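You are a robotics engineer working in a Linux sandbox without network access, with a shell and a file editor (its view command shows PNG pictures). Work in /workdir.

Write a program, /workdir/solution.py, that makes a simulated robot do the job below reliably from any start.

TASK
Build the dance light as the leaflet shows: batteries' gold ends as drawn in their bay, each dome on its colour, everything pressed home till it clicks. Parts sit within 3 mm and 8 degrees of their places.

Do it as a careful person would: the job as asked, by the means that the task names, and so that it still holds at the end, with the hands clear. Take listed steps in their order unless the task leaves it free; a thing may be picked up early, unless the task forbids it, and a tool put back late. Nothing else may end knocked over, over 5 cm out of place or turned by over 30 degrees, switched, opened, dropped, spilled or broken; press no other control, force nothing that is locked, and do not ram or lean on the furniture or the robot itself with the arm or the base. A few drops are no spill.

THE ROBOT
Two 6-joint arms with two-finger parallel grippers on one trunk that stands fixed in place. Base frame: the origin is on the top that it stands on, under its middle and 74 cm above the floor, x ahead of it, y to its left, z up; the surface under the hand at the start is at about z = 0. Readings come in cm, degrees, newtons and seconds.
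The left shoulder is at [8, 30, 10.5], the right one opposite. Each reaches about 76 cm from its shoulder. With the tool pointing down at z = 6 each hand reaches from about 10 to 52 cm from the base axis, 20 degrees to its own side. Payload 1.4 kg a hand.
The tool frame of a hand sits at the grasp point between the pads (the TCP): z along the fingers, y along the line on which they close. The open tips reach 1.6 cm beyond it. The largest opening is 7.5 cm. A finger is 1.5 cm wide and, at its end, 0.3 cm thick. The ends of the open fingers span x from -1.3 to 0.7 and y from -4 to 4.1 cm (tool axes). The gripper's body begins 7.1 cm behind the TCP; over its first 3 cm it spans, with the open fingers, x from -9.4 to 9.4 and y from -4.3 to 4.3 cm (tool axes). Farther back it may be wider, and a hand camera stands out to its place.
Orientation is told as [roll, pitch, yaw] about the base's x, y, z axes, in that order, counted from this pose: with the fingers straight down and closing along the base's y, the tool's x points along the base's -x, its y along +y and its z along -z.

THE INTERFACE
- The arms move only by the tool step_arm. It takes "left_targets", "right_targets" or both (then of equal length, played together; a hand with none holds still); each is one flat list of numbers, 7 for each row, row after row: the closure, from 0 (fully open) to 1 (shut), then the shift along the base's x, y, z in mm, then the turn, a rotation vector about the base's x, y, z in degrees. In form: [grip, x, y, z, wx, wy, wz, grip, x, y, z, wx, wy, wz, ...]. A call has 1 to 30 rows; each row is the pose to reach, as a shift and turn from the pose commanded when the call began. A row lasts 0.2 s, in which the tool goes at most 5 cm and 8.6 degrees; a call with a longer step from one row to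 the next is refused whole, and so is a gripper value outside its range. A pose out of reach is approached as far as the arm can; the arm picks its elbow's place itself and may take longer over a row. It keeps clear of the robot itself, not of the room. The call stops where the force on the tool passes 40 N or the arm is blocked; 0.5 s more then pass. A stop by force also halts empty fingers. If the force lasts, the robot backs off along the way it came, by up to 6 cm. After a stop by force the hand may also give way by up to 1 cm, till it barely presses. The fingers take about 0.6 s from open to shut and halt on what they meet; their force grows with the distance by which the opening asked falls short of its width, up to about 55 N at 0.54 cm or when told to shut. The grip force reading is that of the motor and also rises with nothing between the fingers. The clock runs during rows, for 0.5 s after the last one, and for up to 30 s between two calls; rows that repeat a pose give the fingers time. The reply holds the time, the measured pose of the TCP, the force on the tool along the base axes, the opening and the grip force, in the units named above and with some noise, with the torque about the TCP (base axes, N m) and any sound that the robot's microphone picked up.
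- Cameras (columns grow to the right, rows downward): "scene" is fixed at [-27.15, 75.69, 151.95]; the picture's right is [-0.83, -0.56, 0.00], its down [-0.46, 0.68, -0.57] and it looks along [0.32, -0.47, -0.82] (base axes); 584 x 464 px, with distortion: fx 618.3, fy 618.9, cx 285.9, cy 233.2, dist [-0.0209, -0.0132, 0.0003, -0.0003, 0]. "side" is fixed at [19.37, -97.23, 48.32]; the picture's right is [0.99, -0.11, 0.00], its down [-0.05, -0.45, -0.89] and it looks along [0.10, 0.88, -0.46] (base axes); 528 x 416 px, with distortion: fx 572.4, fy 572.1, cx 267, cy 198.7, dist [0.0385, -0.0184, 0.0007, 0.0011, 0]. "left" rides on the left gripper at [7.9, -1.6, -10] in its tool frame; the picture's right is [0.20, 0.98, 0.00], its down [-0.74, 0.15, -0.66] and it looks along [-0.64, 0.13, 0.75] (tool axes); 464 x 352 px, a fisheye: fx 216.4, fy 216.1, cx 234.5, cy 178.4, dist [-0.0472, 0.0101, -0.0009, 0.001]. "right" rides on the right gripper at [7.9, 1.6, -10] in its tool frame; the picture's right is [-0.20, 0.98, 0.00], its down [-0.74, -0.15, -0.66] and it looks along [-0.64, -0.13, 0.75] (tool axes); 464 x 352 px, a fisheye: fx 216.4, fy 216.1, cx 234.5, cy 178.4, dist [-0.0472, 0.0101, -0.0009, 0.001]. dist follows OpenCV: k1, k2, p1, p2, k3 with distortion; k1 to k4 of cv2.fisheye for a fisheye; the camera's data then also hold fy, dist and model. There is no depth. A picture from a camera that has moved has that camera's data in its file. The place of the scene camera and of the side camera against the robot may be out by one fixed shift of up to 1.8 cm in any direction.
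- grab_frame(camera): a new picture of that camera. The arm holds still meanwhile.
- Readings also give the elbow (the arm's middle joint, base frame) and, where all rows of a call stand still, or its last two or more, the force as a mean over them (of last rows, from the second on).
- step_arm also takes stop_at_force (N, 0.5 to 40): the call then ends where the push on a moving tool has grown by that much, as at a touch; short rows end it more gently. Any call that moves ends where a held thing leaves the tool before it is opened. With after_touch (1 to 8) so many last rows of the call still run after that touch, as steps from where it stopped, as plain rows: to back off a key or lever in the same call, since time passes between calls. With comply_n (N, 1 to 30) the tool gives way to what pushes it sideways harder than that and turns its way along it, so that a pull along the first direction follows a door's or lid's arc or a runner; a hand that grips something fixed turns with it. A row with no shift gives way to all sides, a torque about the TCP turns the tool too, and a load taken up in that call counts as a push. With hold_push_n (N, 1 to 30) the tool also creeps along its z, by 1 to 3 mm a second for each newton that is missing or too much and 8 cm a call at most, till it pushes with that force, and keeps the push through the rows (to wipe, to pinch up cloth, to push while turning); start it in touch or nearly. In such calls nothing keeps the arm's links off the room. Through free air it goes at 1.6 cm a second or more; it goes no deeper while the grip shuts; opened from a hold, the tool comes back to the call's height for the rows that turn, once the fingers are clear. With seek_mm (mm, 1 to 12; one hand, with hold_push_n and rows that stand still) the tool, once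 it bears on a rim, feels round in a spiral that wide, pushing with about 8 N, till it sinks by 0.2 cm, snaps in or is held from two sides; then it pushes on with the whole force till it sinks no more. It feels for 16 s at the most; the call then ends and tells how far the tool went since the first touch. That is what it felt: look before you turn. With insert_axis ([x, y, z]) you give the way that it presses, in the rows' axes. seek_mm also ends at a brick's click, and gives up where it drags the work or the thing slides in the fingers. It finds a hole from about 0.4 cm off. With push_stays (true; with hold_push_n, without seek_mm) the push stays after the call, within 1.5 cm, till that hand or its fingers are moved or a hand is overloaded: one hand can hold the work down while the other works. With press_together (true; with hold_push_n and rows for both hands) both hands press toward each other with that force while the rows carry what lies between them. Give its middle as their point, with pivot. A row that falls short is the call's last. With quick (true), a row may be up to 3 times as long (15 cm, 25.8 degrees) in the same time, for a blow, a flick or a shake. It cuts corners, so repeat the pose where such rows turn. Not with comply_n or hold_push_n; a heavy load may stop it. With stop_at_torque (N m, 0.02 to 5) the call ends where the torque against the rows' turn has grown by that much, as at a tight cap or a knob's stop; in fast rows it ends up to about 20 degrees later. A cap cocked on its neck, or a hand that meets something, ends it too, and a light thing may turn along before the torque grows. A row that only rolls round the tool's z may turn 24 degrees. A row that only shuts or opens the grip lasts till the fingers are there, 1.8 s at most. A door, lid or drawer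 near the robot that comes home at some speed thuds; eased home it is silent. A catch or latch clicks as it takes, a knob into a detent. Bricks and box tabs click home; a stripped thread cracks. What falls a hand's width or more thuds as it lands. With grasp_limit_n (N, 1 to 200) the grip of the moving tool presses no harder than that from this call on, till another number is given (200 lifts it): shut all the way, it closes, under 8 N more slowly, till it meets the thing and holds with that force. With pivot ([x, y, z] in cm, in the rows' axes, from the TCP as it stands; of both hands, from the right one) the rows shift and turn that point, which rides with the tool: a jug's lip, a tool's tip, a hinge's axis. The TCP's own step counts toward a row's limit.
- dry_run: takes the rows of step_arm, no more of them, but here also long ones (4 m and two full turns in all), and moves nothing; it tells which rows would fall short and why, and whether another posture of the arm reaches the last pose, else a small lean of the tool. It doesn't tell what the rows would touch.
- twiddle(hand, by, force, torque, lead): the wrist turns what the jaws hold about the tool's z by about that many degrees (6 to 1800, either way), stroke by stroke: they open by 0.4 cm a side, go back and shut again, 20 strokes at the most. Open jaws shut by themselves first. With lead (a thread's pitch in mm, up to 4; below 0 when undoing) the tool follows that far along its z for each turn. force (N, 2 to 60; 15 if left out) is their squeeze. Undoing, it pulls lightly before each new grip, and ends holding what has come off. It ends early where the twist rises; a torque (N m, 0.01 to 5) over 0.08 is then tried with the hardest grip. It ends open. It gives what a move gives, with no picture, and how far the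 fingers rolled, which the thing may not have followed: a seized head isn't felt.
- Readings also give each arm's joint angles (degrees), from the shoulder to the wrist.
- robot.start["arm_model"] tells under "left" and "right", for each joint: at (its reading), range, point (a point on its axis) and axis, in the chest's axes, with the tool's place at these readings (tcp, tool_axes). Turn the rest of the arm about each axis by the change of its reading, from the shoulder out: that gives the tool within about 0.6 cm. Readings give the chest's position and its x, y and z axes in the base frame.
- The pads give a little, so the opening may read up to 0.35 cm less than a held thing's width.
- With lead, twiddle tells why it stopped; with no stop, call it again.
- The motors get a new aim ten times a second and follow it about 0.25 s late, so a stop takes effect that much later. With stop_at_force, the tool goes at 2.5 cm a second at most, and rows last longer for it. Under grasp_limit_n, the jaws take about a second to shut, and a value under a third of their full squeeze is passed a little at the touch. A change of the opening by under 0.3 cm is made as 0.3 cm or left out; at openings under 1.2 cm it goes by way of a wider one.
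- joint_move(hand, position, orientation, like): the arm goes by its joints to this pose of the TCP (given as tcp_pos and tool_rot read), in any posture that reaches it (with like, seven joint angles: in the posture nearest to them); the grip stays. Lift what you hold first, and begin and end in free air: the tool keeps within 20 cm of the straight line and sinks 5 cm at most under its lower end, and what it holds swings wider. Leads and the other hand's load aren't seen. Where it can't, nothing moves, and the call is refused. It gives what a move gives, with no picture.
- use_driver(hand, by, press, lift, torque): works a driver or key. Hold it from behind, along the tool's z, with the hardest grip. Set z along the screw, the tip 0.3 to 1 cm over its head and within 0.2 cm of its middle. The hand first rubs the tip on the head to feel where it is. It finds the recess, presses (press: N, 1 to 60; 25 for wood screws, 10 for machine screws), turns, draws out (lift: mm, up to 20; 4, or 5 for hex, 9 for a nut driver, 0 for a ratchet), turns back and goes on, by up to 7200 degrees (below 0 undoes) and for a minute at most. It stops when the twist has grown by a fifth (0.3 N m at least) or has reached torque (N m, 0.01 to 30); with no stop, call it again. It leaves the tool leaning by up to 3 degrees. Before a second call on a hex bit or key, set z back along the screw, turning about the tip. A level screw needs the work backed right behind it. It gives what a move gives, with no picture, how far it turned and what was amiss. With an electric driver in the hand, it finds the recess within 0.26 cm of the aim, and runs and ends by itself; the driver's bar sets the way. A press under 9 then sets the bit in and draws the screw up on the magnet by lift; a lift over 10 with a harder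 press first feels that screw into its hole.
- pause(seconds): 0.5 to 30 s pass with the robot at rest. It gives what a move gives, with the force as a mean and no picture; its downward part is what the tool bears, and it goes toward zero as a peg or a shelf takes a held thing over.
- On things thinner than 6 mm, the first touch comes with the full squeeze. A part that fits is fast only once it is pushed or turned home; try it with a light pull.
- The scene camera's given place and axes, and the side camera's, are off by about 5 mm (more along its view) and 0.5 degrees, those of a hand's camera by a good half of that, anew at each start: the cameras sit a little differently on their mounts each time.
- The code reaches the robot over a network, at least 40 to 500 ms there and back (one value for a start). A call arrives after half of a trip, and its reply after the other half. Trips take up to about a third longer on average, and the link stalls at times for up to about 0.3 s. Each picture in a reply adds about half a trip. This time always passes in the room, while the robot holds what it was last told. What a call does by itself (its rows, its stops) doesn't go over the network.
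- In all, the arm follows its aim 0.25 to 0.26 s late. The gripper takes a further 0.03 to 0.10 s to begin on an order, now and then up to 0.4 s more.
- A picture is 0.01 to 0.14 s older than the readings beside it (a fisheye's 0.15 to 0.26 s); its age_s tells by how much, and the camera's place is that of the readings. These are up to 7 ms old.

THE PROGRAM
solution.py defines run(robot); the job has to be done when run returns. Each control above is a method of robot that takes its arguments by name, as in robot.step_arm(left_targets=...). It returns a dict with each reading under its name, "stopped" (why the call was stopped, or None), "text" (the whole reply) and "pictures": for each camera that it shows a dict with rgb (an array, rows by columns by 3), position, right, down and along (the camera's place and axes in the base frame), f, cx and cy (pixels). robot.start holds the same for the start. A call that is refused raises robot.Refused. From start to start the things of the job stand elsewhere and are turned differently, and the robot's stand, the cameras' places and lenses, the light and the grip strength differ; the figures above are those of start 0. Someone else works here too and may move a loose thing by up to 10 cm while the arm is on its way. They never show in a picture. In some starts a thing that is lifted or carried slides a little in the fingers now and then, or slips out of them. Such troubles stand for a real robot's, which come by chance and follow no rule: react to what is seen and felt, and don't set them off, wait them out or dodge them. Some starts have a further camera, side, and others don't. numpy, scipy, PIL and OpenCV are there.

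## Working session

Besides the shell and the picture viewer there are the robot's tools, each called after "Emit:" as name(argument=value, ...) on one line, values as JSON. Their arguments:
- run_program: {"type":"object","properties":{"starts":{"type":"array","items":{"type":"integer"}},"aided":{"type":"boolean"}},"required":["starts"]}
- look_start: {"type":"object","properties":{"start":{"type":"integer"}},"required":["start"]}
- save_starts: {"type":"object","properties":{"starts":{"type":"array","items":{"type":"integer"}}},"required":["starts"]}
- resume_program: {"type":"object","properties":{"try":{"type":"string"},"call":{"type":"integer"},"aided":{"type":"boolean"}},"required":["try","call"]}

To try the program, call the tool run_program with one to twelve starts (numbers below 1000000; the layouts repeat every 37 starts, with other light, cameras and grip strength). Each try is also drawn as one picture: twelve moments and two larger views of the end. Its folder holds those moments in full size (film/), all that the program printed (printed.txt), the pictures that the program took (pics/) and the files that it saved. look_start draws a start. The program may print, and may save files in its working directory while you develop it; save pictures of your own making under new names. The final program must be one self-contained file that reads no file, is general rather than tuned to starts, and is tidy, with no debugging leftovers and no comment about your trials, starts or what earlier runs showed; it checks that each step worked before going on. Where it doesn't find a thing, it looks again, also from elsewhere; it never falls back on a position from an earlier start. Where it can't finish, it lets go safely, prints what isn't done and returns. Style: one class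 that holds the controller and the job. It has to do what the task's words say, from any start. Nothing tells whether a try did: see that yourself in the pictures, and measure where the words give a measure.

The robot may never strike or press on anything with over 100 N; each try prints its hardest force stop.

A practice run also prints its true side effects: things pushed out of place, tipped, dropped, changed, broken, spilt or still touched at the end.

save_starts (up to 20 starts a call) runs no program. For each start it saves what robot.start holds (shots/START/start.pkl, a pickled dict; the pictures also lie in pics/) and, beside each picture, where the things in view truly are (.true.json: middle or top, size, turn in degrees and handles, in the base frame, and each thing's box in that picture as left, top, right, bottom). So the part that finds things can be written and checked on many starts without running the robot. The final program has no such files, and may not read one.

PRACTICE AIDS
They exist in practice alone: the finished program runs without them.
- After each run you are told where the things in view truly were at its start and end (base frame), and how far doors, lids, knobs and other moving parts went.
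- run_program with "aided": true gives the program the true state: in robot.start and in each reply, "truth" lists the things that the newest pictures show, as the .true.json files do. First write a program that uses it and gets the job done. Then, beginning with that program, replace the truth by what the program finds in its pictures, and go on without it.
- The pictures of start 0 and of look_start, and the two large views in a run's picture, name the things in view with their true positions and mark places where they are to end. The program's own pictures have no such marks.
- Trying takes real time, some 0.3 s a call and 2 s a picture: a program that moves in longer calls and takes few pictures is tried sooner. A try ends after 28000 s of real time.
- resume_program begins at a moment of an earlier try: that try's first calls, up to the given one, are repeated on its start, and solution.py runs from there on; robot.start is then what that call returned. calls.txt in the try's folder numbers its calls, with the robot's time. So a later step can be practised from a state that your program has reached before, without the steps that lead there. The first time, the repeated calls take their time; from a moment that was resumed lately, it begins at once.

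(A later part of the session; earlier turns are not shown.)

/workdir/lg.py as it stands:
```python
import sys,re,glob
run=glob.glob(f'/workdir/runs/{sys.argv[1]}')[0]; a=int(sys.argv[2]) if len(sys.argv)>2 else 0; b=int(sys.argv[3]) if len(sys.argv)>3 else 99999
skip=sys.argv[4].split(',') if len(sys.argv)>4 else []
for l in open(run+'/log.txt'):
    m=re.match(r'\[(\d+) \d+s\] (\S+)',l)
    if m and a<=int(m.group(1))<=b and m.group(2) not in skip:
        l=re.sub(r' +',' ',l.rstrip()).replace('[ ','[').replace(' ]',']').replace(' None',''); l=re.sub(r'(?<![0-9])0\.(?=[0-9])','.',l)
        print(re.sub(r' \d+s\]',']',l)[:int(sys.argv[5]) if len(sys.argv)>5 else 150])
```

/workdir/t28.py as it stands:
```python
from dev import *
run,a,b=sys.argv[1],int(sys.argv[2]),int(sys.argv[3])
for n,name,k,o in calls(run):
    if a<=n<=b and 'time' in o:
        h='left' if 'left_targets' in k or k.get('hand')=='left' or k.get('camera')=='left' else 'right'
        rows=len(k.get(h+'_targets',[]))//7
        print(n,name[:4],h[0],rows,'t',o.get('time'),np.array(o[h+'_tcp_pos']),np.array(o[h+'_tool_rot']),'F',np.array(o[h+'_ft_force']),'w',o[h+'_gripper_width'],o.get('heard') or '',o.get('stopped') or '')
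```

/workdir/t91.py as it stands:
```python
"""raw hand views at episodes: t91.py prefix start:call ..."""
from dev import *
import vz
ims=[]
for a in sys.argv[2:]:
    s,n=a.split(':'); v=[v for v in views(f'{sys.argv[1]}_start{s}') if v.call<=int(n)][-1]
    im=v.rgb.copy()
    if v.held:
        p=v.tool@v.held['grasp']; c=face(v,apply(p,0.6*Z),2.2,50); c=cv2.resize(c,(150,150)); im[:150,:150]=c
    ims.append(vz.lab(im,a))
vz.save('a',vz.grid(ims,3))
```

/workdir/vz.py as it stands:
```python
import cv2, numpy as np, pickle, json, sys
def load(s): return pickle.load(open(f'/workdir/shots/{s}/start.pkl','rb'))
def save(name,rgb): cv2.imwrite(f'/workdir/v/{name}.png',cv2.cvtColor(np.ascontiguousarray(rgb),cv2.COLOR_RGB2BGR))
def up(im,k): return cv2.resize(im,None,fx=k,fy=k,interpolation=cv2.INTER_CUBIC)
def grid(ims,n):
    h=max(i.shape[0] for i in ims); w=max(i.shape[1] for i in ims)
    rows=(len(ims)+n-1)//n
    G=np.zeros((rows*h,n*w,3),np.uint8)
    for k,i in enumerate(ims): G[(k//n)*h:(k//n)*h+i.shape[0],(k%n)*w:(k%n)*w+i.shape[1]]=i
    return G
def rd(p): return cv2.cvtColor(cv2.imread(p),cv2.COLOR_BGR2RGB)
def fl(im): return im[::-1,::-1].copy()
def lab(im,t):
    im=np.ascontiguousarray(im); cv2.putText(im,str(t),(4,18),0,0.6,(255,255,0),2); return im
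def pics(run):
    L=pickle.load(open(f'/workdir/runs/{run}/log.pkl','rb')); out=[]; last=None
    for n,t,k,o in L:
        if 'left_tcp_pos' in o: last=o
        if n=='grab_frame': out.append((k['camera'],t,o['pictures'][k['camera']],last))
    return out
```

Emit:
run_program(starts=[75,76,79,81,82,89,90,91,92,93,94,95])

```text
start 75: the program ran to its end; ended at 3046 s after 1657 calls; force stops 0; side effects: none; picture: runs/042_start75/film.png
truly, at the start (base frame, cm): dance light base middle [27.4, 4.1, 2.6], turned 89.0 degrees; battery middle [25.5, 28.2, 2.1], turned -90.0 degrees; battery middle [25.5, 22.6, 2.1], turned -90.0 degrees; battery cover middle [28.0, 36.0, 1.7], turned -90.0 degrees; led bulb middle [31.4, 29.8, 1.5], turned 154.0 degrees; led bulb middle [52.4, 29.2, 0.7], turned -110.0 degrees; led bulb middle [48.2, 20.1, 1.5], turned 28.0 degrees; led bulb middle [39.2, 21.6, 1.5], turned -104.0 degrees; led bulb middle [33.0, 20.1, 1.5], turned 128.0 degrees; led bulb middle [37.9, 39.7, 1.5], turned 146.0 degrees; red dome middle [47.2, -32.8, 2.2], turned 50.0 degrees; orange dome middle [29.6, -16.3, 2.2], turned 180.0 degrees; yellow dome middle [36.7, -16.6, 2.2], turned -32.0 degrees; green dome middle [17.3, -31.0, 1.4], turned -72.0 degrees; blue dome middle [33.4, -32.0, 2.2], turned -160.0 degrees; purple dome middle [15.9, -16.0, 1.4], turned 123.0 degrees
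truly, at the end (base frame, cm): dance light base middle [27.4, 4.1, 2.6], turned 89.0 degrees; battery middle [29.8, -4.0, 2.1], turned 89.0 degrees; battery middle [24.7, -3.9, 2.1], turned 89.0 degrees; battery cover middle [27.2, -4.0, 4.5], turned -91.0 degrees; led bulb middle [23.0, 9.6, 5.3], turned 123.0 degrees; led bulb middle [32.0, 9.4, 5.3], turned 116.0 degrees; led bulb middle [22.9, 4.4, 5.3], turned 95.0 degrees; led bulb middle [27.5, 12.1, 5.3], turned 70.0 degrees; led bulb middle [27.3, 1.7, 5.3], turned 14.0 degrees; red dome middle [27.5, 12.1, 5.8], turned 78.0 degrees; orange dome middle [23.0, 9.6, 5.8], turned 171.0 degrees; yellow dome middle [22.9, 4.4, 5.8], turned 158.0 degrees; green dome middle [27.3, 1.7, 5.8], turned -85.0 degrees; blue dome middle [31.9, 4.2, 5.8], turned -53.0 degrees; purple dome middle [32.0, 9.4, 5.8], turned 58.0 degrees; speed wheel middle [33.2, 14.3, 4.9], turned 28.0 degrees
[293] Setback: DROP cover
[1007] Setback: DROP dome
[1657] The dance light is built.

start 76: the program ran to its end; ended at 4817 s after 2527 calls; force stops 0; side effects: lamp ball on the floor; picture: runs/042_start76/film.png
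truly, at the start (base frame, cm): dance light base middle [33.5, 3.7, 2.6], turned 11.0 degrees; battery middle [25.5, 28.2, 2.1], turned -90.0 degrees; battery middle [22.8, 23.0, 2.1], turned -177.0 degrees; battery cover middle [28.0, 36.0, 1.7], turned -90.0 degrees; led bulb middle [36.1, 41.9, 0.7], turned 74.0 degrees; led bulb middle [30.2, 27.4, 1.5], turned -141.0 degrees; led bulb middle [35.8, 19.6, 1.5], turned -134.0 degrees; led bulb middle [34.5, 28.9, 1.5], turned -144.0 degrees; led bulb middle [32.8, 21.1, 1.5], turned -81.0 degrees; led bulb middle [49.1, 26.0, 1.5], turned -95.0 degrees; red dome middle [30.5, -24.0, 2.5], turned -90.0 degrees; orange dome middle [17.5, -26.5, 1.4], turned -27.0 degrees; yellow dome middle [34.2, -28.5, 2.2], turned 38.0 degrees; green dome middle [15.7, -19.7, 1.4], turned 163.0 degrees; blue dome middle [34.0, -14.3, 2.2], turned 26.0 degrees; purple dome middle [16.8, -31.9, 1.4], turned -18.0 degrees
truly, at the end (base frame, cm): dance light base middle [33.5, 3.7, 2.6], turned 11.0 degrees; battery middle [26.0, -0.3, 2.1], turned -169.0 degrees; battery middle [25.1, 4.7, 2.1], turned 10.0 degrees; battery cover middle [25.6, 2.2, 4.5], turned -169.0 degrees; led bulb middle [39.7, 0.4, 5.3], turned 166.0 degrees; led bulb middle [41.3, 5.3, 5.3], turned -27.0 degrees; led bulb middle [31.1, 3.3, 5.3], turned 72.0 degrees; led bulb middle [34.6, -0.6, 5.3], turned 70.0 degrees; led bulb middle [37.9, 9.2, 5.3], turned 61.0 degrees; led bulb middle [32.8, 8.2, 5.3], turned 59.0 degrees; red dome middle [41.3, 5.3, 5.8], turned -55.0 degrees; orange dome middle [37.9, 9.2, 5.8], turned 57.0 degrees; yellow dome middle [32.8, 8.2, 5.8], turned 98.0 degrees; green dome middle [31.1, 3.3, 5.8], turned -131.0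 degrees; blue dome middle [34.6, -0.6, 5.8], turned -76.0 degrees; purple dome middle [39.7, 0.4, 5.8], turned -58.0 degrees
[231] Setback: DROP battery
[541] Setback: the bulb is not where it was seen
[652] Setback: DROP bulb
[794] Setback: the fingers missed the bulb
[2527] Not done: ball

start 79: the program ran to its end; ended at 6190 s after 2678 calls; force stops 0; side effects: none; picture: runs/042_start79/film.png
truly, at the start (base frame, cm): dance light base middle [24.3, -5.2, 2.6], turned 149.0 degrees; battery middle [26.2, 33.6, 1.3], turned 105.0 degrees; battery middle [25.5, 12.6, 2.1], turned -90.0 degrees; battery cover middle [28.0, 26.0, 1.7], turned -90.0 degrees; led bulb middle [30.9, 16.5, 1.5], turned -106.0 degrees; led bulb middle [36.5, 14.4, 1.5], turned -156.0 degrees; led bulb middle [43.5, 9.7, 1.5], turned 136.0 degrees; led bulb middle [39.5, 13.8, 2.2], turned 163.0 degrees; led bulb middle [47.1, 31.6, 0.7], turned 91.0 degrees; led bulb middle [40.9, 18.2, 1.5], turned -124.0 degrees; red dome middle [53.3, -40.3, 1.4], turned 56.0 degrees; orange dome middle [15.0, -38.5, 1.4], turned -145.0 degrees; yellow dome middle [31.0, -42.7, 2.2], turned 101.0 degrees; green dome middle [23.6, -35.7, 2.2], turned -29.0 degrees; blue dome middle [37.3, -46.1, 1.6], turned -74.0 degrees; purple dome middle [17.9, -28.6, 1.4], turned 97.0 degrees
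truly, at the end (base frame, cm): dance light base middle [28.1, -11.7, 2.6], turned 142.0 degrees; battery middle [30.8, 3.6, 1.3], turned 122.0 degrees; battery middle [33.2, -18.4, 2.1], turned 144.0 degrees; battery cover middle [28.0, 26.0, 1.7], turned -90.0 degrees; led bulb middle [30.9, 16.5, 1.5], turned -106.0 degrees; led bulb middle [36.5, 14.4, 1.5], turned -156.0 degrees; led bulb middle [43.5, 9.7, 1.5], turned 136.0 degrees; led bulb middle [39.5, 13.8, 2.2], turned 163.0 degrees; led bulb middle [47.1, 31.6, 0.7], turned 91.0 degrees; led bulb middle [40.9, 18.2, 1.5], turned -124.0 degrees; red dome middle [53.3, -40.3, 1.4], turned 56.0 degrees; orange dome middle [15.0, -38.5, 1.4], turned -145.0 degrees; yellow dome middle [31.3, -43.9, 2.2], turned 101.0 degrees; green dome middle [23.8, -37.0, 2.2], turned -28.0 degrees; blue dome middle [37.3, -47.1, 1.6], turned -98.0 degrees; purple dome middle [17.9, -28.6, 1.4], turned 97.0 degrees
[153] Setback: DROP battery
[243] Setback: the battery is not where it was seen
[319] Setback: there is no way to take the battery
[331] Setback: the battery is not where it was seen
[2678] Not done: battery, battery, cover, bulb, bulb, bulb, bulb, bulb, bulb, red dome, orange dome, yellow dome, gre

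start 81: the program ran to its end; ended at 2961 s after 1623 calls; force stops 0; side effects: none; picture: runs/042_start81/film.png
truly, at the start (base frame, cm): dance light base middle [34.0, 7.4, 2.6], turned -11.0 degrees; battery middle [25.5, 28.2, 2.1], turned -90.0 degrees; battery middle [25.5, 22.6, 2.1], turned -90.0 degrees; battery cover middle [28.0, 36.0, 1.7], turned -90.0 degrees; led bulb middle [40.2, 26.2, 1.5], turned -74.0 degrees; led bulb middle [50.8, 41.3, 0.7], turned -68.0 degrees; led bulb middle [31.0, 21.7, 1.5], turned 125.0 degrees; led bulb middle [29.4, 43.4, 0.7], turned -29.0 degrees; led bulb middle [34.0, 23.3, 1.5], turned 35.0 degrees; led bulb middle [36.9, 28.5, 1.5], turned 88.0 degrees; red dome middle [37.6, -41.0, 1.4], turned 76.0 degrees; orange dome middle [16.4, -22.7, 1.4], turned -171.0 degrees; yellow dome middle [48.1, -31.3, 2.2], turned -68.0 degrees; green dome middle [24.5, -25.0, 2.2], turned -119.0 degrees; blue dome middle [32.4, -14.0, 2.2], turned -172.0 degrees; purple dome middle [18.6, -17.1, 1.4], turned -4.0 degrees
truly, at the end (base frame, cm): dance light base middle [33.9, 7.4, 2.6], turned -11.0 degrees; battery middle [25.5, 6.5, 2.1], turned -11.0 degrees; battery middle [26.5, 11.4, 2.1], turned -11.0 degrees; battery cover middle [26.0, 9.0, 4.5], turned 169.0 degrees; led bulb middle [31.6, 7.9, 5.3], turned -50.0 degrees; led bulb middle [33.3, 2.9, 5.3], turned 129.0 degrees; led bulb middle [41.8, 5.9, 5.3], turned 50.0 degrees; led bulb middle [40.1, 10.8, 5.3], turned 79.0 degrees; led bulb middle [38.4, 1.9, 5.3], turned -99.0 degrees; led bulb middle [35.0, 11.8, 5.3], turned -74.0 degrees; red dome middle [41.8, 5.9, 5.8], turned 152.0 degrees; orange dome middle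 [40.1, 10.8, 5.8], turned -46.0 degrees; yellow dome middle [35.0, 11.8, 5.8], turned 74.0 degrees; green dome middle [31.6, 7.9, 5.8], turned 159.0 degrees; blue dome middle [33.3, 2.9, 5.8], turned -58.0 degrees; purple dome middle [38.4, 1.9, 5.8], turned -88.0 degrees
[408] Setback: DROP bulb
[1071] Setback: DROP dome
[1623] The dance light is built.

start 82: the program ran to its end; ended at 3161 s after 1564 calls; force stops 0; side effects: none; picture: runs/042_start82/film.png
truly, at the start (base frame, cm): dance light base middle [24.7, 3.7, 2.6], turned -73.0 degrees; battery middle [25.5, 28.2, 2.1], turned -90.0 degrees; battery middle [25.5, 22.6, 2.1], turned -90.0 degrees; battery cover middle [26.5, 39.1, 1.7], turned -156.0 degrees; led bulb middle [31.5, 24.5, 1.5], turned 128.0 degrees; led bulb middle [45.5, 42.0, 0.7], turned 146.0 degrees; led bulb middle [40.1, 44.3, 0.7], turned 54.0 degrees; led bulb middle [34.5, 27.8, 1.5], turned -162.0 degrees; led bulb middle [42.3, 31.0, 1.5], turned 114.0 degrees; led bulb middle [30.7, 29.1, 1.5], turned 82.0 degrees; red dome middle [44.9, -43.2, 1.4], turned -56.0 degrees; orange dome middle [18.7, -15.8, 1.4], turned 80.0 degrees; yellow dome middle [49.4, -31.0, 2.2], turned -95.0 degrees; green dome middle [16.4, -29.3, 1.4], turned 143.0 degrees; blue dome middle [35.3, -17.0, 2.2], turned -134.0 degrees; purple dome middle [24.4, -17.7, 2.2], turned -58.0 degrees
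truly, at the end (base frame, cm): dance light base middle [16.9, 1.6, 2.6], turned -77.0 degrees; battery middle [12.5, 8.9, 2.1], turned -77.0 degrees; battery middle [17.5, 10.1, 2.1], turned -77.0 degrees; battery cover middle [15.0, 9.5, 4.5], turned -77.0 degrees; led bulb middle [16.3, 3.9, 5.3], turned -33.0 degrees; led bulb middle [12.5, 0.4, 5.3], turned 131.0 degrees; led bulb middle [13.7, -4.7, 5.3], turned -26.0 degrees; led bulb middle [18.7, -6.2, 5.3], turned 13.0 degrees; led bulb middle [21.3, 2.4, 5.3], turned 47.0 degrees; red dome middle [18.7, -6.2, 5.8], turned 19.0 degrees; orange dome middle [22.5, -2.6, 5.8], turned -52.0 degrees; yellow dome middle [21.3, 2.4, 5.8], turned 52.0 degrees; green dome middle [16.3, 3.9, 5.8], turned 154.0 degrees; blue dome middle [12.5, 0.4, 5.8], turned -142.0 degrees; purple dome middle [13.7, -4.7, 5.8], turned -158.0 degrees; speed wheel middle [13.8, -9.7, 4.9], turned -141.0 degrees
[497] Setback: there is no way to take the bulb
[571] Setback: there is no way to take the bulb
[582] Setback: there is no way to take the bulb
[722] Setback: DROP dome
[1564] The dance light is built.

start 89: the program ran to its end; ended at 2581 s after 1439 calls; force stops 0; side effects: none; picture: runs/042_start89/film.png
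truly, at the start (base frame, cm): dance light base middle [36.6, -7.4, 2.6], turned 113.0 degrees; battery middle [25.5, 18.2, 2.1], turned -90.0 degrees; battery middle [25.5, 12.6, 2.1], turned -90.0 degrees; battery cover middle [26.6, 28.2, 1.7], turned -53.0 degrees; led bulb middle [45.4, 22.8, 1.5], turned 126.0 degrees; led bulb middle [30.0, 9.9, 1.5], turned 155.0 degrees; led bulb middle [43.8, 10.2, 1.5], turned -171.0 degrees; led bulb middle [47.6, 29.0, 1.5], turned -94.0 degrees; led bulb middle [40.0, 22.9, 1.5], turned -156.0 degrees; led bulb middle [41.6, 18.7, 1.5], turned -135.0 degrees; red dome middle [36.1, -43.5, 2.2], turned 99.0 degrees; orange dome middle [15.6, -28.8, 1.4], turned -119.0 degrees; yellow dome middle [35.1, -29.0, 2.2], turned 5.0 degrees; green dome middle [21.3, -30.7, 2.2], turned -135.0 degrees; blue dome middle [59.0, -38.8, 1.4], turned 35.0 degrees; purple dome middle [15.2, -41.1, 1.4], turned -86.0 degrees
truly, at the end (base frame, cm): dance light base middle [36.6, -7.4, 2.6], turned 113.0 degrees; battery middle [42.1, -13.9, 2.1], turned 112.0 degrees; battery middle [37.4, -15.9, 2.1], turned 113.0 degrees; battery cover middle [39.8, -14.9, 4.5], turned 113.0 degrees; led bulb middle [32.4, -9.0, 5.3], turned -108.0 degrees; led bulb middle [38.6, -0.7, 5.3], turned -94.0 degrees; led bulb middle [30.3, -4.2, 5.3], turned -168.0 degrees; led bulb middle [33.5, -0.1, 5.3], turned -130.0 degrees; led bulb middle [40.7, -5.5, 5.3], turned -172.0 degrees; led bulb middle [37.5, -9.7, 5.3], turned 177.0 degrees; red dome middle [33.5, -0.1, 5.8], turned 158.0 degrees; orange dome middle [30.3, -4.2, 5.8], turned -170.0 degrees; yellow dome middle [32.4, -9.0, 5.8], turned -151.0 degrees; green dome middle [37.5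, -9.7, 5.8], turned -54.0 degrees; blue dome middle [40.7, -5.5, 5.8], turned -53.0 degrees; purple dome middle [38.6, -0.7, 5.8], turned 46.0 degrees
[582] Setback: DROP bulb
[1066] Setback: DROP dome
[1439] The dance light is built.

start 90: the program ran to its end; ended at 3508 s after 1911 calls; force stops 0; side effects: none; picture: runs/042_start90/film.png
truly, at the start (base frame, cm): dance light base middle [29.8, 1.9, 2.6], turned -13.0 degrees; battery middle [25.5, 28.2, 2.1], turned -90.0 degrees; battery middle [25.5, 22.6, 2.1], turned -90.0 degrees; battery cover middle [28.0, 36.0, 1.7], turned -90.0 degrees; led bulb middle [50.9, 35.3, 0.9], turned 24.0 degrees; led bulb middle [43.0, 39.5, 1.5], turned 124.0 degrees; led bulb middle [30.4, 26.6, 1.5], turned -123.0 degrees; led bulb middle [38.7, 28.1, 1.5], turned 111.0 degrees; led bulb middle [40.1, 17.8, 0.7], turned -101.0 degrees; led bulb middle [49.0, 26.4, 1.5], turned -123.0 degrees; red dome middle [30.8, -40.3, 1.4], turned -93.0 degrees; orange dome middle [19.0, -25.6, 1.4], turned 95.0 degrees; yellow dome middle [44.8, -41.6, 1.4], turned 118.0 degrees; green dome middle [23.9, -19.6, 2.2], turned -54.0 degrees; blue dome middle [43.6, -29.0, 2.2], turned -59.0 degrees; purple dome middle [12.3, -14.5, 1.4], turned -180.0 degrees
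truly, at the end (base frame, cm): dance light base middle [29.8, 1.9, 2.6], turned -13.0 degrees; battery middle [22.4, 6.2, 2.1], turned -14.0 degrees; battery middle [21.3, 1.2, 2.1], turned -12.0 degrees; battery cover middle [21.9, 3.7, 4.5], turned 168.0 degrees; led bulb middle [27.4, 2.4, 5.3], turned -144.0 degrees; led bulb middle [36.0, 5.1, 5.3], turned 74.0 degrees; led bulb middle [31.0, 6.3, 5.3], turned -100.0 degrees; led bulb middle [34.1, -3.6, 5.3], turned -145.0 degrees; led bulb middle [37.6, 0.2, 5.3], turned 161.0 degrees; led bulb middle [29.0, -2.5, 5.3], turned -162.0 degrees; red dome middle [37.6, 0.2, 5.8], turned -135.0 degrees; orange dome middle [36.0, 5.1, 5.8], turned 164.0 degrees; yellow dome middle [31.0, 6.3, 5.8], turned 43.0 degrees; green dome middle [27.4, 2.4, 5.8], turned -177.0 degrees; blue dome middle [29.0, -2.5, 5.8], turned -128.0 degrees; purple dome middle [34.1, -3.6, 5.8], turned -115.0 degrees
[359] Setback: the bulb is no longer under the hand
[370] Setback: the bulb is not where it was seen
[689] Setback: DROP bulb
[1441] Setback: there is no way to take the dome
[1911] The dance light is built.

start 91: the program ran to its end; ended at 5443 s after 2812 calls; force stops 0; side effects: none; picture: runs/042_start91/film.png
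truly, at the start (base frame, cm): dance light base middle [33.0, 2.0, 2.6], turned 141.0 degrees; battery middle [20.5, 28.2, 2.1], turned -90.0 degrees; battery middle [20.5, 22.6, 2.1], turned -90.0 degrees; battery cover middle [23.0, 36.0, 1.7], turned -90.0 degrees; led bulb middle [33.3, 32.7, 1.5], turned 165.0 degrees; led bulb middle [46.3, 22.7, 0.7], turned -36.0 degrees; led bulb middle [27.7, 23.8, 1.5], turned -151.0 degrees; led bulb middle [27.8, 41.7, 0.7], turned -169.0 degrees; led bulb middle [26.6, 28.8, 1.5], turned 124.0 degrees; led bulb middle [34.9, 26.7, 1.5], turned 156.0 degrees; red dome middle [30.2, -33.4, 2.2], turned 162.0 degrees; orange dome middle [14.5, -26.0, 1.4], turned 31.0 degrees; yellow dome middle [40.7, -37.7, 1.4], turned -65.0 degrees; green dome middle [19.9, -22.9, 2.2], turned -5.0 degrees; blue dome middle [33.5, -28.3, 2.2], turned -24.0 degrees; purple dome middle [13.3, -16.9, 1.4], turned 60.0 degrees
truly, at the end (base frame, cm): dance light base middle [32.9, 1.5, 2.6], turned 139.0 degrees; battery middle [37.6, -5.4, 2.1], turned -127.0 degrees; battery middle [33.6, -40.5, 1.3], turned -30.0 degrees; battery cover middle [23.0, 36.0, 1.7], turned -90.0 degrees; led bulb middle [33.3, 32.7, 1.5], turned 165.0 degrees; led bulb middle [46.3, 22.7, 0.7], turned -36.0 degrees; led bulb middle [27.7, 23.8, 1.5], turned -151.0 degrees; led bulb middle [27.8, 41.7, 0.7], turned -169.0 degrees; led bulb middle [26.6, 28.8, 1.5], turned 124.0 degrees; led bulb middle [34.9, 26.7, 1.5], turned 156.0 degrees; red dome middle [30.2, -33.4, 2.2], turned 162.0 degrees; orange dome middle [14.5, -26.0, 1.4], turned 31.0 degrees; yellow dome middle [40.7, -37.7, 1.4], turned -65.0 degrees; green dome middle [19.9, -22.9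, 2.2], turned -5.0 degrees; blue dome middle [33.5, -28.3, 2.2], turned -24.0 degrees; purple dome middle [13.3, -16.9, 1.4], turned 60.0 degrees
[222] Setback: DROP battery
[368] Setback: a battery has come loose
[399] Setback: the fingers missed the battery
[516] Setback: a battery has come loose
[2812] Not done: battery, battery, cover, bulb, bulb, bulb, bulb, bulb, bulb, red dome, orange dome, yellow dome, gre

start 92: the program ran to its end; ended at 3065 s after 1353 calls; force stops 0; side effects: none; picture: runs/042_start92/film.png
truly, at the start (base frame, cm): dance light base middle [35.3, 12.1, 2.6], turned 16.0 degrees; battery middle [25.5, 33.2, 2.1], turned -90.0 degrees; battery middle [25.5, 27.6, 2.1], turned -90.0 degrees; battery cover middle [28.0, 41.0, 1.7], turned -90.0 degrees; led bulb middle [40.0, 32.7, 1.5], turned -151.0 degrees; led bulb middle [40.3, 46.6, 0.7], turned 78.0 degrees; led bulb middle [46.8, 30.3, 1.5], turned -175.0 degrees; led bulb middle [30.4, 29.0, 1.5], turned 126.0 degrees; led bulb middle [30.8, 34.4, 1.5], turned 100.0 degrees; led bulb middle [37.3, 42.3, 1.5], turned 115.0 degrees; red dome middle [38.8, -9.7, 2.2], turned 146.0 degrees; orange dome middle [17.6, -25.2, 1.4], turned -174.0 degrees; yellow dome middle [49.3, -21.9, 2.2], turned 125.0 degrees; green dome middle [29.3, -17.7, 2.2], turned 167.0 degrees; blue dome middle [49.7, -17.3, 2.2], turned -117.0 degrees; purple dome middle [19.1, -15.9, 1.4], turned -95.0 degrees
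truly, at the end (base frame, cm): dance light base middle [36.2, 11.5, 2.6], turned 17.0 degrees; battery middle [29.1, 6.7, 2.1], turned 17.0 degrees; battery middle [27.7, 11.6, 2.1], turned 17.0 degrees; battery cover middle [28.4, 9.2, 4.5], turned -163.0 degrees; led bulb middle [37.7, 7.3, 5.3], turned -111.0 degrees; led bulb middle [40.0, 17.4, 5.3], turned 24.0 degrees; led bulb middle [43.8, 13.8, 5.3], turned -179.0 degrees; led bulb middle [42.6, 8.8, 5.3], turned -107.0 degrees; led bulb middle [35.0, 15.9, 5.3], turned -65.0 degrees; red dome middle [38.8, -9.7, 2.2], turned 146.0 degrees; orange dome middle [17.6, -25.2, 1.4], turned -174.0 degrees; yellow dome middle [49.3, -21.9, 2.2], turned 125.0 degrees; green dome middle [29.3, -17.7, 2.2], turned 167.0 degrees; blue dome middle [49.7, -17.3, 2.2], turned -117.0 degrees; purple dome middle [19.1, -15.9, 1.4], turned -95.0 degrees; speed wheel middle [42.2, -20.7, 1.7], turned -65.0 degrees
[398] Setback: DROP bulb
[666] Setback: DROP bulb
[813] Setback: the fingers missed the bulb
[824] Setback: the bulb is not where it was seen
[1353] Not done: bulb, red dome, orange dome, yellow dome, green dome, blue dome, purple dome, knob, spindle, ball

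start 93: the program ran to its end; ended at 6118 s after 2652 calls; force stops 0; side effects: lamp purple is still touched; picture: runs/042_start93/film.png
truly, at the start (base frame, cm): dance light base middle [28.8, 2.5, 2.6], turned -49.0 degrees; battery middle [20.5, 28.2, 2.1], turned -90.0 degrees; battery middle [16.8, 23.0, 2.1], turned 67.0 degrees; battery cover middle [23.0, 36.0, 1.7], turned -90.0 degrees; led bulb middle [26.0, 27.7, 1.5], turned -131.0 degrees; led bulb middle [25.8, 21.1, 1.5], turned -130.0 degrees; led bulb middle [47.7, 25.2, 0.7], turned -22.0 degrees; led bulb middle [45.8, 32.0, 1.0], turned 30.0 degrees; led bulb middle [36.4, 14.7, 0.7], turned -107.0 degrees; led bulb middle [36.5, 33.3, 1.5], turned -35.0 degrees; red dome middle [27.6, -20.0, 2.2], turned 23.0 degrees; orange dome middle [17.7, -14.5, 2.2], turned 13.0 degrees; yellow dome middle [31.4, -40.5, 1.4], turned -178.0 degrees; green dome middle [14.0, -22.1, 1.4], turned 79.0 degrees; blue dome middle [29.4, -28.6, 2.2], turned 142.0 degrees; purple dome middle [21.6, -28.0, 2.2], turned -37.0 degrees
truly, at the end (base frame, cm): dance light base middle [28.8, 2.6, 2.6], turned -49.0 degrees; battery middle [21.6, 7.0, 2.1], turned -49.0 degrees; battery cover middle [23.5, 8.7, 4.5], turned -49.0 degrees; led bulb middle [35.8, 1.5, 5.3], turned 33.0 degrees; led bulb middle [29.0, -4.5, 5.3], turned 165.0 degrees; led bulb middle [27.2, 4.4, 5.3], turned -21.0 degrees; led bulb middle [25.5, -0.5, 5.3], turned -129.0 degrees; led bulb middle [32.3, 5.4, 5.3], turned 49.0 degrees; led bulb middle [34.1, -3.5, 5.3], turned -10.0 degrees; red dome middle [34.1, -3.5, 5.8], turned 164.0 degrees; orange dome middle [35.8, 1.5, 5.8], turned 61.0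 degrees; yellow dome middle [32.3, 5.4, 5.8], turned -117.0 degrees; green dome middle [27.2, 4.4, 5.8], turned -162.0 degrees; blue dome middle [25.5, -0.5, 5.8], turned -159.0 degrees; purple dome middle [34.8, 37.5, 35.5], turned -135.0 degrees; speed wheel middle [31.3, -8.9, 4.9], turned -95.0 degrees
[843] Setback: DROP dome
[1268] Setback: DROP spindle
[1354] Setback: there is no way to take the spindle
[1384] Setback: the fingers missed the spindle
[2652] Not done: purple dome, spindle, ball

start 94: the program ran to its end; ended at 2762 s after 1565 calls; force stops 0; side effects: none; picture: runs/042_start94/film.png
truly, at the start (base frame, cm): dance light base middle [31.4, 6.7, 2.6], turned 163.0 degrees; battery middle [25.5, 28.2, 2.1], turned -90.0 degrees; battery middle [23.3, 22.4, 2.1], turned 89.0 degrees; battery cover middle [28.0, 36.0, 1.7], turned -90.0 degrees; led bulb middle [48.6, 22.0, 1.5], turned -158.0 degrees; led bulb middle [32.2, 29.1, 1.5], turned -165.0 degrees; led bulb middle [43.7, 20.0, 1.5], turned 80.0 degrees; led bulb middle [37.2, 32.9, 1.5], turned 66.0 degrees; led bulb middle [39.7, 38.6, 1.5], turned 132.0 degrees; led bulb middle [34.7, 41.7, 0.7], turned 31.0 degrees; red dome middle [50.9, -30.3, 1.9], turned 29.0 degrees; orange dome middle [27.7, -30.1, 2.2], turned -84.0 degrees; yellow dome middle [35.8, -29.3, 2.2], turned 55.0 degrees; green dome middle [17.3, -19.6, 1.4], turned 14.0 degrees; blue dome middle [34.2, -18.3, 2.2], turned 8.0 degrees; purple dome middle [19.5, -26.9, 1.4], turned -31.0 degrees
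truly, at the end (base frame, cm): dance light base middle [31.4, 6.7, 2.6], turned 164.0 degrees; battery middle [39.8, 6.8, 2.1], turned 163.0 degrees; battery middle [38.4, 1.9, 2.1], turned 164.0 degrees; battery cover middle [39.1, 4.4, 4.5], turned -16.0 degrees; led bulb middle [23.7, 8.9, 5.3], turned 91.0 degrees; led bulb middle [27.4, 12.5, 5.3], turned 51.0 degrees; led bulb middle [24.9, 3.9, 5.3], turned 94.0 degrees; led bulb middle [29.9, 2.4, 5.3], turned 50.0 degrees; led bulb middle [32.4, 11.0, 5.3], turned 155.0 degrees; led bulb middle [33.7, 6.0, 5.3], turned -19.0 degrees; red dome middle [23.7, 8.9, 5.8], turned -160.0 degrees; orange dome middle [24.9, 3.9, 5.8], turned 123.0 degrees; yellow dome middle [29.9, 2.4, 5.8], turned -44.0 degrees; green dome middle [33.7, 6.0, 5.8], turned 128.0 degrees; blue dome middle [32.4, 11.0, 5.8], turned 171.0 degrees; purple dome middle [27.4, 12.5, 5.8], turned 106.0 degrees
[655] Setback: the fingers missed the bulb
[776] Setback: DROP dome
[1194] Setback: DROP dome
[1565] The dance light is built.

start 95: the program ran to its end; ended at 5630 s after 2986 calls; force stops 0; side effects: none; picture: runs/042_start95/film.png
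truly, at the start (base frame, cm): dance light base middle [20.2, -1.2, 2.6], turned -175.0 degrees; battery middle [20.5, 23.2, 2.1], turned -90.0 degrees; battery middle [20.5, 17.6, 2.1], turned -90.0 degrees; battery cover middle [23.1, 35.3, 1.7], turned -76.0 degrees; led bulb middle [43.8, 36.6, 0.7], turned -7.0 degrees; led bulb middle [28.5, 17.0, 1.5], turned 112.0 degrees; led bulb middle [32.9, 11.5, 0.7], turned 63.0 degrees; led bulb middle [46.7, 11.0, 0.7], turned -54.0 degrees; led bulb middle [30.3, 26.5, 1.5], turned 154.0 degrees; led bulb middle [41.6, 33.6, 1.5], turned -175.0 degrees; red dome middle [37.9, -29.4, 2.2], turned 78.0 degrees; orange dome middle [21.6, -19.8, 2.2], turned -115.0 degrees; yellow dome middle [31.5, -34.7, 2.2], turned -32.0 degrees; green dome middle [22.7, -33.9, 2.2], turned -18.0 degrees; blue dome middle [36.2, -21.9, 2.2], turned 59.0 degrees; purple dome middle [14.9, -25.4, 1.4], turned -64.0 degrees
truly, at the end (base frame, cm): dance light base middle [20.2, -1.2, 2.6], turned -175.0 degrees; battery middle [28.5, -3.0, 2.1], turned -176.0 degrees; battery middle [28.1, 2.0, 2.1], turned -175.0 degrees; battery cover middle [28.3, -0.5, 4.5], turned -175.0 degrees; led bulb middle [12.3, -1.9, 5.3], turned 36.0 degrees; led bulb middle [20.4, -5.7, 5.3], turned -174.0 degrees; led bulb middle [19.7, 3.3, 5.3], turned -126.0 degrees; red dome middle [12.3, -1.9, 5.8], turned -61.0 degrees; orange dome middle [15.2, -6.1, 5.8], turned -33.0 degrees; yellow dome middle [20.4, -5.7, 5.8], turned -23.0 degrees; green dome middle [22.6, -1.0, 5.8], turned 45.0 degrees; blue dome middle [19.7, 3.3, 5.8], turned 66.0 degrees; purple dome middle [14.5, 2.8, 5.8], turned -79.0 degrees; speed wheel middle [9.5,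 3.5, 4.9], turned -79.0 degrees; ball spindle middle [17.4, -1.4, 7.9], turned 87.0 degrees; mirror ball middle [-1.9, 15.0, 3.6], turned -154.0 degrees
[246] Setback: there is no way to take the cover
[258] Setback: there is no way to take the cover
[269] Setback: there is no way to take the cover
[286] Setback: the left arm fell short
[2986] Not done: ball
```

```bash
cd /workdir; grep -h "DROP" runs/042_*/log.txt | grep -v Setback | cut -c1-130 | sed 's/  */ /g'; grep gold runs/042_start76/log.txt; for s in 76 95; do echo == $s; n=$(grep -m1 '===== ball' runs/042_start$s/log.txt | tr -d '[' | cut -d' ' -f1); python3 lg.py 042_start$s $n 9999 kit,stock 130 | head -45; done
```

```text
[0 0s] DROPS [['cover', 0], ['dome', 3]]
[291 487s] DROP cover 0.77 [ 3.63 -4.46 7.8 ] [32.37 7.39 7.8 ]
[1005 1916s] DROP dome 0.91 [-0.87 2.45 8.93] [25.33 3.04 8.93]
[0 0s] DROPS [['bulb', 3], ['battery', 1]]
[229 378s] DROP battery 0.8 [-4.12 -4.2 7.8 ] [30.65 -0.66 7.8 ]
[650 1209s] DROP bulb 0.92 [ 3.93 -2.2 9.01] [38.16 3.01 9.01]
[0 0s] DROPS [['battery', 0], ['bulb', 1]]
[151 305s] DROP battery 1 [-5.7 2.04 8.12] [27.36 -9.53 8.12]
[0 0s] DROPS [['dome', 2], ['bulb', 1]]
[406 728s] DROP bulb 1 [3.96 2.38 8.33] [37.21 9.5 8.33]
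[1069 2006s] DROP dome 0.6 [ 2.97 -8.44 13.31] [34.31 -1.06 13.31]
[0 0s] DROPS [['dome', 0], ['dome', 4]]
[720 1486s] DROP dome 1 [5.46 0.02 9.73] [17.72 -3.59 9.73]
[1092 2249s] DROP dome 0.65 [-2.82 10.14 9.57] [25.68 6.78 9.57]
[0 0s] DROPS [['dome', 4], ['bulb', 4]]
[580 1061s] DROP bulb 0.72 [-4.3 1.72 9.55] [ 36.17 -12.33 9.55]
[1064 1956s] DROP dome 0.71 [-9.54 -0.74 10.97] [ 40.48 -16.18 10.97]
[0 0s] DROPS [['bulb', 2], ['knob', 0]]
[687 1273s] DROP bulb 0.96 [3.86 3.32 8.56] [34.46 3.57 8.56]
[1566 2926s] DROP knob 0.94 [ 9.06 -5.25 8.56] [37.56 -5.94 8.56]
[0 0s] DROPS [['dome', 3], ['battery', 1]]
[220 392s] DROP battery 1 [-5.83 1.67 8.72] [37.96 -2.4 8.72]
[0 0s] DROPS [['bulb', 4], ['bulb', 1]]
[396 659s] DROP bulb 0.87 [ 0.16 -0.13 8.97] [34.6 11.67 8.97]
[664 1188s] DROP bulb 0.85 [ 1.25 -2.85 8.77] [36.36 9.4 8.77]
[0 0s] DROPS [['dome', 1], ['spindle', 0]]
[841 1921s] DROP dome 1 [ 5.56 -0.23 9.69] [31.84 -1.29 9.69]
[1266 2866s] DROP spindle 0.79 [ 5.11 -0.04 11.01] [31.69 -0.81 11.01]
[0 0s] DROPS [['dome', 0], ['dome', 5]]
[774 1403s] DROP dome 0.65 [-3.75 3.97 9.33] [34.43 1.41 9.33]
[1192 2153s] DROP dome 0.82 [ 4.17 2.26 10.07] [27.28 5.28 10.07]
[0 0s] DROPS [['knob', 0], ['ball', 0]]
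[1487 2701s] DROP knob 0.81 [ 8.19 -3.95 8.69] [10.44 2.2 8.69]
[1913 3501s] DROP ball 0.68 [ 4.03 -0.9 21.94] [14.92 -0.39 21.94]
[132 221s] gold [0.55 0.54]
== 76
[1396] ===== ball [2.8 0. 14.55] [46.45 -21.6 4.58]
[1406] inspect 3 [-.5 .18 -.01] [.82 .57 -.01] .65 .42
[1406] plan right [40. -24. 4.58] 5.55 1.95 [.25 -.08 -.97] [0. -.33 -.95] [30.44 35.04 86.25 71.38 108.48 -58.95]
[1412] hover [.09 .06 -.03] .47 -.0 .47 .47
[1418] shut 1.91 [-.02 -.01 .88]
[1441] inspect 3 [-1.02 -1.81 -.02] [.25 -.92 -.31] .13 .05
[1441] Setback: the ball is not where it was seen
[1495] ===== ball [2.8 0. 14.55] [60.85 -25.75 3.78]
[1507] inspect 3 [.8 .49 .02] [.24 .97 -0.] .66 .29
[1507] plan right [40. -24. 4.58] 3.79 7.2 [.46 .4 -.79] [-.02 .01 -1.] [16.62 17.74 95.83 70.08 91.34 -94.14]
[1513] hover [-.21 -.01 .09] .85 -.0 .85 .85
[1518] nip 7.02 .31
[1521] nip 7.02 .31
[1524] shut 7.14 [.51 .23 2.58]
[1546] inspect 3 [-.38 -.18 -.03] [.49 -.61 -.62] .12 .03
[1546] Setback: the ball is not where it was seen
[1620] ===== ball [2.8 0. 14.55] [34.1 2. 7.78]
[1630] inspect 3 [2.18 .5 0.] [-.63 .7 .34] .23 .01
[1633] inspect 4 [3.1 .5 -.05] [-.82 .57 -.01] .23 .01
[1633] Setback: the ball is not where it was seen
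[1711] ===== ball [2.8 0. 14.55] [38.95 5.45 7.78]
[1720] inspect 3 [-.85 1.26 -.03] [-.22 .81 -.55] .24 .2
[1724] inspect 4 [-.15 -.59 -.01] [.13 -.91 -.38] .22 .03
[1724] Setback: the ball is not where it was seen
[1803] ===== ball [2.8 0. 14.55] [39.7 5.6 7.78]
[1812] inspect 3 [-.26 -1.93 0.] [-.61 .79 -.04] .22 .03
[1815] inspect 4 [.03 -1.81 .03] [.01 .91 .41] .21 .02
[1815] Setback: the ball is not where it was seen
[1878] ===== ball [2.8 0. 14.55] [12.1 -52. 3.78]
[1888] inspect 3 [-2.04 -3.25 -.01] [-.2 .52 .83] .1 .03
[1888] Setback: the ball is not where it was seen
[1963] ===== ball [2.8 0. 14.55] [7.65 -41.3 3.78]
[1963] Setback: the ball is not where it was seen
[2033] Setback: no ball is to be found
[2101] ===== ball [2.8 0. 14.55] [26.8 2.5 7.78]
[2110] inspect 3 [-.08 -1.06 -.03] [.66 .35 .67] .24 .02
[2113] inspect 4 [-.83 -.75 .01] [-.15 .54 .83] .18 .07
[2113] Setback: the ball is not where it was seen
[2183] ===== ball [2.8 0. 14.55] [37.9 7. 7.78]
[2193] inspect 3 [1.9 -2.38 .01] [-.13 .53 .84] .19 .05
[2193] Setback: the ball is not where it was seen
[2269] ===== ball [2.8 0. 14.55] [39.3 4.25 7.78]
[2278] inspect 3 [-1.33 2.39 -.02] [-1. .02 -.03] .24 .05
[2283] inspect 4 [-.78 -.33 .02] [-.94 -.32 .11] -.02 .07
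[2283] Setback: the ball is not where it was seen
== 95
[1847] ===== ball [2.8 0. 14.55] [58.05 -36.8 3.78]
[1859] inspect 3 [1.23 -.31 -.06] [-.1 -.99 .11] .51 .25
[1862] inspect 4 [1.2 -.24 -.04] [-.1 -.99 .11] .52 .25
[1862] plan right [30. -48. 4.25] 8.72 1.95 [.4 .21 -.89] [.94 0. -.34] [-64. -21.73 150.65 -.13 33.41 -33.09]
[1869] hover [.01 -.08 .06] .41 -.0 .41 .41
[1875] shut 1.87 [-.02 -.24 1.26]
[1898] inspect 3 [-.95 -0. .18] [-0. .01 1.] .68 .29
[1898] plan right True 11.65 1.95 [-.07 -.65 -.76] [-.32 .56 -.77] [39.82 -9.31 109.8 69.46 49.68 105.92]
[1904] hover [.06 -.02 -.01] .52 -.0 .52 .52
[1907] shut 1.87 [.1 -.1 .69]
[1913] DROP ball .68 [4.03 -.9 21.94] [14.92 -.39 21.94]
[1915] Setback: DROP ball
[1991] ===== ball [2.8 0. 14.55] [65.5 20.7 3.78]
[2003] inspect 3 [3.15 .44 -0.] [-.48 -.34 .81] .18 .15
[2003] Setback: the ball is not where it was seen
[2069] ===== ball [2.8 0. 14.55] [14.35 -3.8 7.78]
[2079] inspect 3 [-1.25 .3 -.02] [-.28 -.74 .61] .21 .06
[2082] inspect 4 [1.78 2.4 0.] [-.63 -.48 -.61] .09 .11
[2082] Setback: the ball is not where it was seen
[2157] ===== ball [2.8 0. 14.55] [20.2 .8 7.78]
[2166] inspect 3 [-1.09 .6 .01] [-.01 .51 .86] .27 .01
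[2170] inspect 4 [-1.07 .79 .46] [-0. .01 1.] .11 .01
[2170] Setback: the ball is not where it was seen
[2237] ===== ball [2.8 0. 14.55] [14.8 -3.05 7.78]
[2247] inspect 3 [-.42 -.09 -.01] [.62 -.71 .32] .23 .0
[2251] inspect 4 [-1. 2.3 -0.] [-.36 -.52 .78] .26 .04
[2251] Setback: the ball is not where it was seen
[2324] ===== ball [2.8 0. 14.55] [20.45 23.8 4.58]
[2334] inspect 3 [-.61 -1.21 0.] [-.26 .4 .88] .16 .05
[2334] Setback: the ball is not where it was seen
[2392] ===== ball [2.8 0. 14.55] [14.65 -3.25 7.78]
[2401] inspect 3 [1.57 1.37 -0.] [-.19 .98 -0.] .2 .11
[2401] Setback: the ball is not where it was seen
[2479] ===== ball [2.8 0. 14.55] [16.6 -3.5 7.78]
[2491] inspect 3 [1.12 .67 .03] [-.75 -.66 .02] .23 .02
[2494] inspect 4 [1.76 .57 -.03] [-.87 -.45 .22] .17 .05
[2494] Setback: the ball is not where it was seen
[2559] ===== ball [2.8 0. 14.55] [60.95 -25.3 3.78]
[2569] inspect 3 [-1.52 -3.19 -.02] [-.55 -.15 .82] .12 .07
[2569] Setback: the ball is not where it was seen
[2648] ===== ball [2.8 0. 14.55] [63.2 -27.65 3.78]
[2657] inspect 3 [.24 -1.47 -.02] [-.1 -.16 .98] .15 .04
[2657] Setback: the ball is not where it was seen
[2726] ===== ball [2.8 0. 14.55] [13.62 -.46 7.78]
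[2737] inspect 3 [-.22 -1.47 .03] [.08 .98 .18] .17 .08
```

```bash
cd /workdir && export OMP_NUM_THREADS=1; python3 t28.py 042_start76 1418 1432; python3 t28.py 042_start76 1524 1537; python3 lg.py 042_start76 1441 1500 kit 400 | grep stock; python3 t91.py 042 76:1406 76:1412 76:1435 76:1441 76:1540 76:1546
```

```text
1418 step r 2 t 2621.7 [ 49.68 -19.48   5.41] [-13.7  -5.9  35.2] F [ 1.  -1.4  1.8] w 1.91  
1419 step r 4 t 2623.1 [ 49.65 -19.47   6.25] [-13.7  -5.7  35.2] F [-1.3 -0.6 -1.6] w 1.91  
1420 step r 2 t 2624.2 [ 49.64 -19.45   7.98] [-13.6  -5.6  35.3] F [-0.1 -0.4 -1.1] w 1.91  
1421 step r 9 t 2626.6 [ 39.89 -20.27   5.59] [ 2.6 21.9 91.8] F [0.6 0.6 0.1] w 1.91  
1422 step r 3 t 2627.8 [ 39.82 -20.28   4.7 ] [ 1.6 23.2 92.6] F [1.5 2.3 5. ] w 1.87  
1423 step r 5 t 2629.5 [ 39.85 -20.16   4.25] [ 1.2 22.8 92.4] F [0.5 1.5 6.4] w 1.87  
1424 step r 3 t 2630.7 [ 39.85 -20.2    4.38] [ 1.1 23.2 92.6] F [1.8 2.1 1.5] w 1.87  
1425 step r 2 t 2632.4 [ 39.83 -20.23   4.24] [ 1.  23.1 92.5] F [1.8 0.8 0.3] w 2.69  
1426 step r 4 t 2633.9 [ 39.72 -20.3    4.94] [ 1.4 23.3 92.6] F [ 0.1 -0.4 -1.3] w 2.69  
1427 step r 2 t 2634.9 [ 39.73 -20.33   7.01] [ 1.3 23.3 92.6] F [ 0.3  0.2 -1.5] w 2.69  
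1428 step r 1 t 2636.8 [ 39.93 -20.3   10.92] [ 1.2 23.2 92.5] F [ 2.   0.3 -0.5] w 2.69  
1429 step r 9 t 2639.5 [ 40.22 -30.26  23.5 ] [-19.  -14.1  37.9] F [-1.1 -0.4 -1.7] w 2.69  
1430 step r 8 t 2641.9 [ 33.75 -37.39  38.19] [  0.1 -56.  -15.1] F [0.8 0.6 1.8] w 2.69  
1431 join r 0 t 2642.7 [ 33.9  -37.4   37.83] [  0.1 -55.3 -15.1] F [-1.7 -0.3 -0.6] w 2.69  
1432 step l 15 t 2646.3 [ 39.79 -16.51  14.03] [-35.5   2.6  17. ] F [-1.4  1.8 -1.2] w 3.51  
1524 step r 2 t 2806.7 [ 60.31 -26.66   5.73] [ -2.  -35.   43.1] F [1.3 0.6 0.9] w 7.14  
1525 step r 3 t 2807.9 [ 60.06 -26.67   6.19] [ -1.3 -34.1  42.7] F [-6.   0.3 -2.1] w 7.14  
1526 step r 2 t 2809.0 [ 59.84 -26.7    8.07] [ -0.8 -33.6  42.3] F [-0.7  0.2 -1.2] w 7.14  
1527 step r 3 t 2810.5 [ 57.39 -28.97  13.53] [ -0.3 -32.6  41.8] F [ 1.1  1.2 -2. ] w 7.14  
1528 step r 11 t 2813.3 [ 39.32 -24.49   9.48] [  4.2   0.9 110.6] F [ 3.9  1.  -0.2] w 7.14  
1529 step r 3 t 2815.0 [ 39.37 -25.25   8.79] [  3.7   3.8 110.5] F [ 0.5 -1.3  6.4] w 7.1  
1530 step r 5 t 2816.6 [ 39.51 -25.58   8.67] [  3.5   4.4 110.3] F [ 0.3 -1.4  9.3] w 7.1  
1531 step r 4 t 2818.1 [ 39.59 -25.92   8.81] [  3.7   5.4 110.4] F [-1.6 -2.7  1.7] w 6.94  
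1532 step r 2 t 2819.3 [ 39.54 -25.77   8.81] [  3.6   5.  110.3] F [-0.4 -0.6 -0.4] w 7.49  
1533 step r 4 t 2820.7 [ 39.57 -25.75   9.78] [  3.7   4.7 110.3] F [1.8 1.1 0.4] w 7.49  
1534 step r 3 t 2821.9 [ 39.5  -25.7   11.63] [  3.9   4.7 110.3] F [-1.1 -1.5 -1.5] w 7.49 thud 
1535 step r 10 t 2825.3 [ 38.96 -33.22  24.72] [-21.1 -16.7  49.1] F [-0.4  0.  -2.2] w 7.49  
1536 step r 9 t 2827.8 [ 33.71 -37.35  37.96] [  0.2 -55.9 -15.1] F [ 0.1  1.3 -2.5] w 7.49  
1537 join r 0 t 2828.7 [ 33.95 -37.44  37.75] [  0.1 -55.3 -15.1] F [1.  0.4 1.5] w 7.49  
[1495] stock ball:.33@61,-26
```

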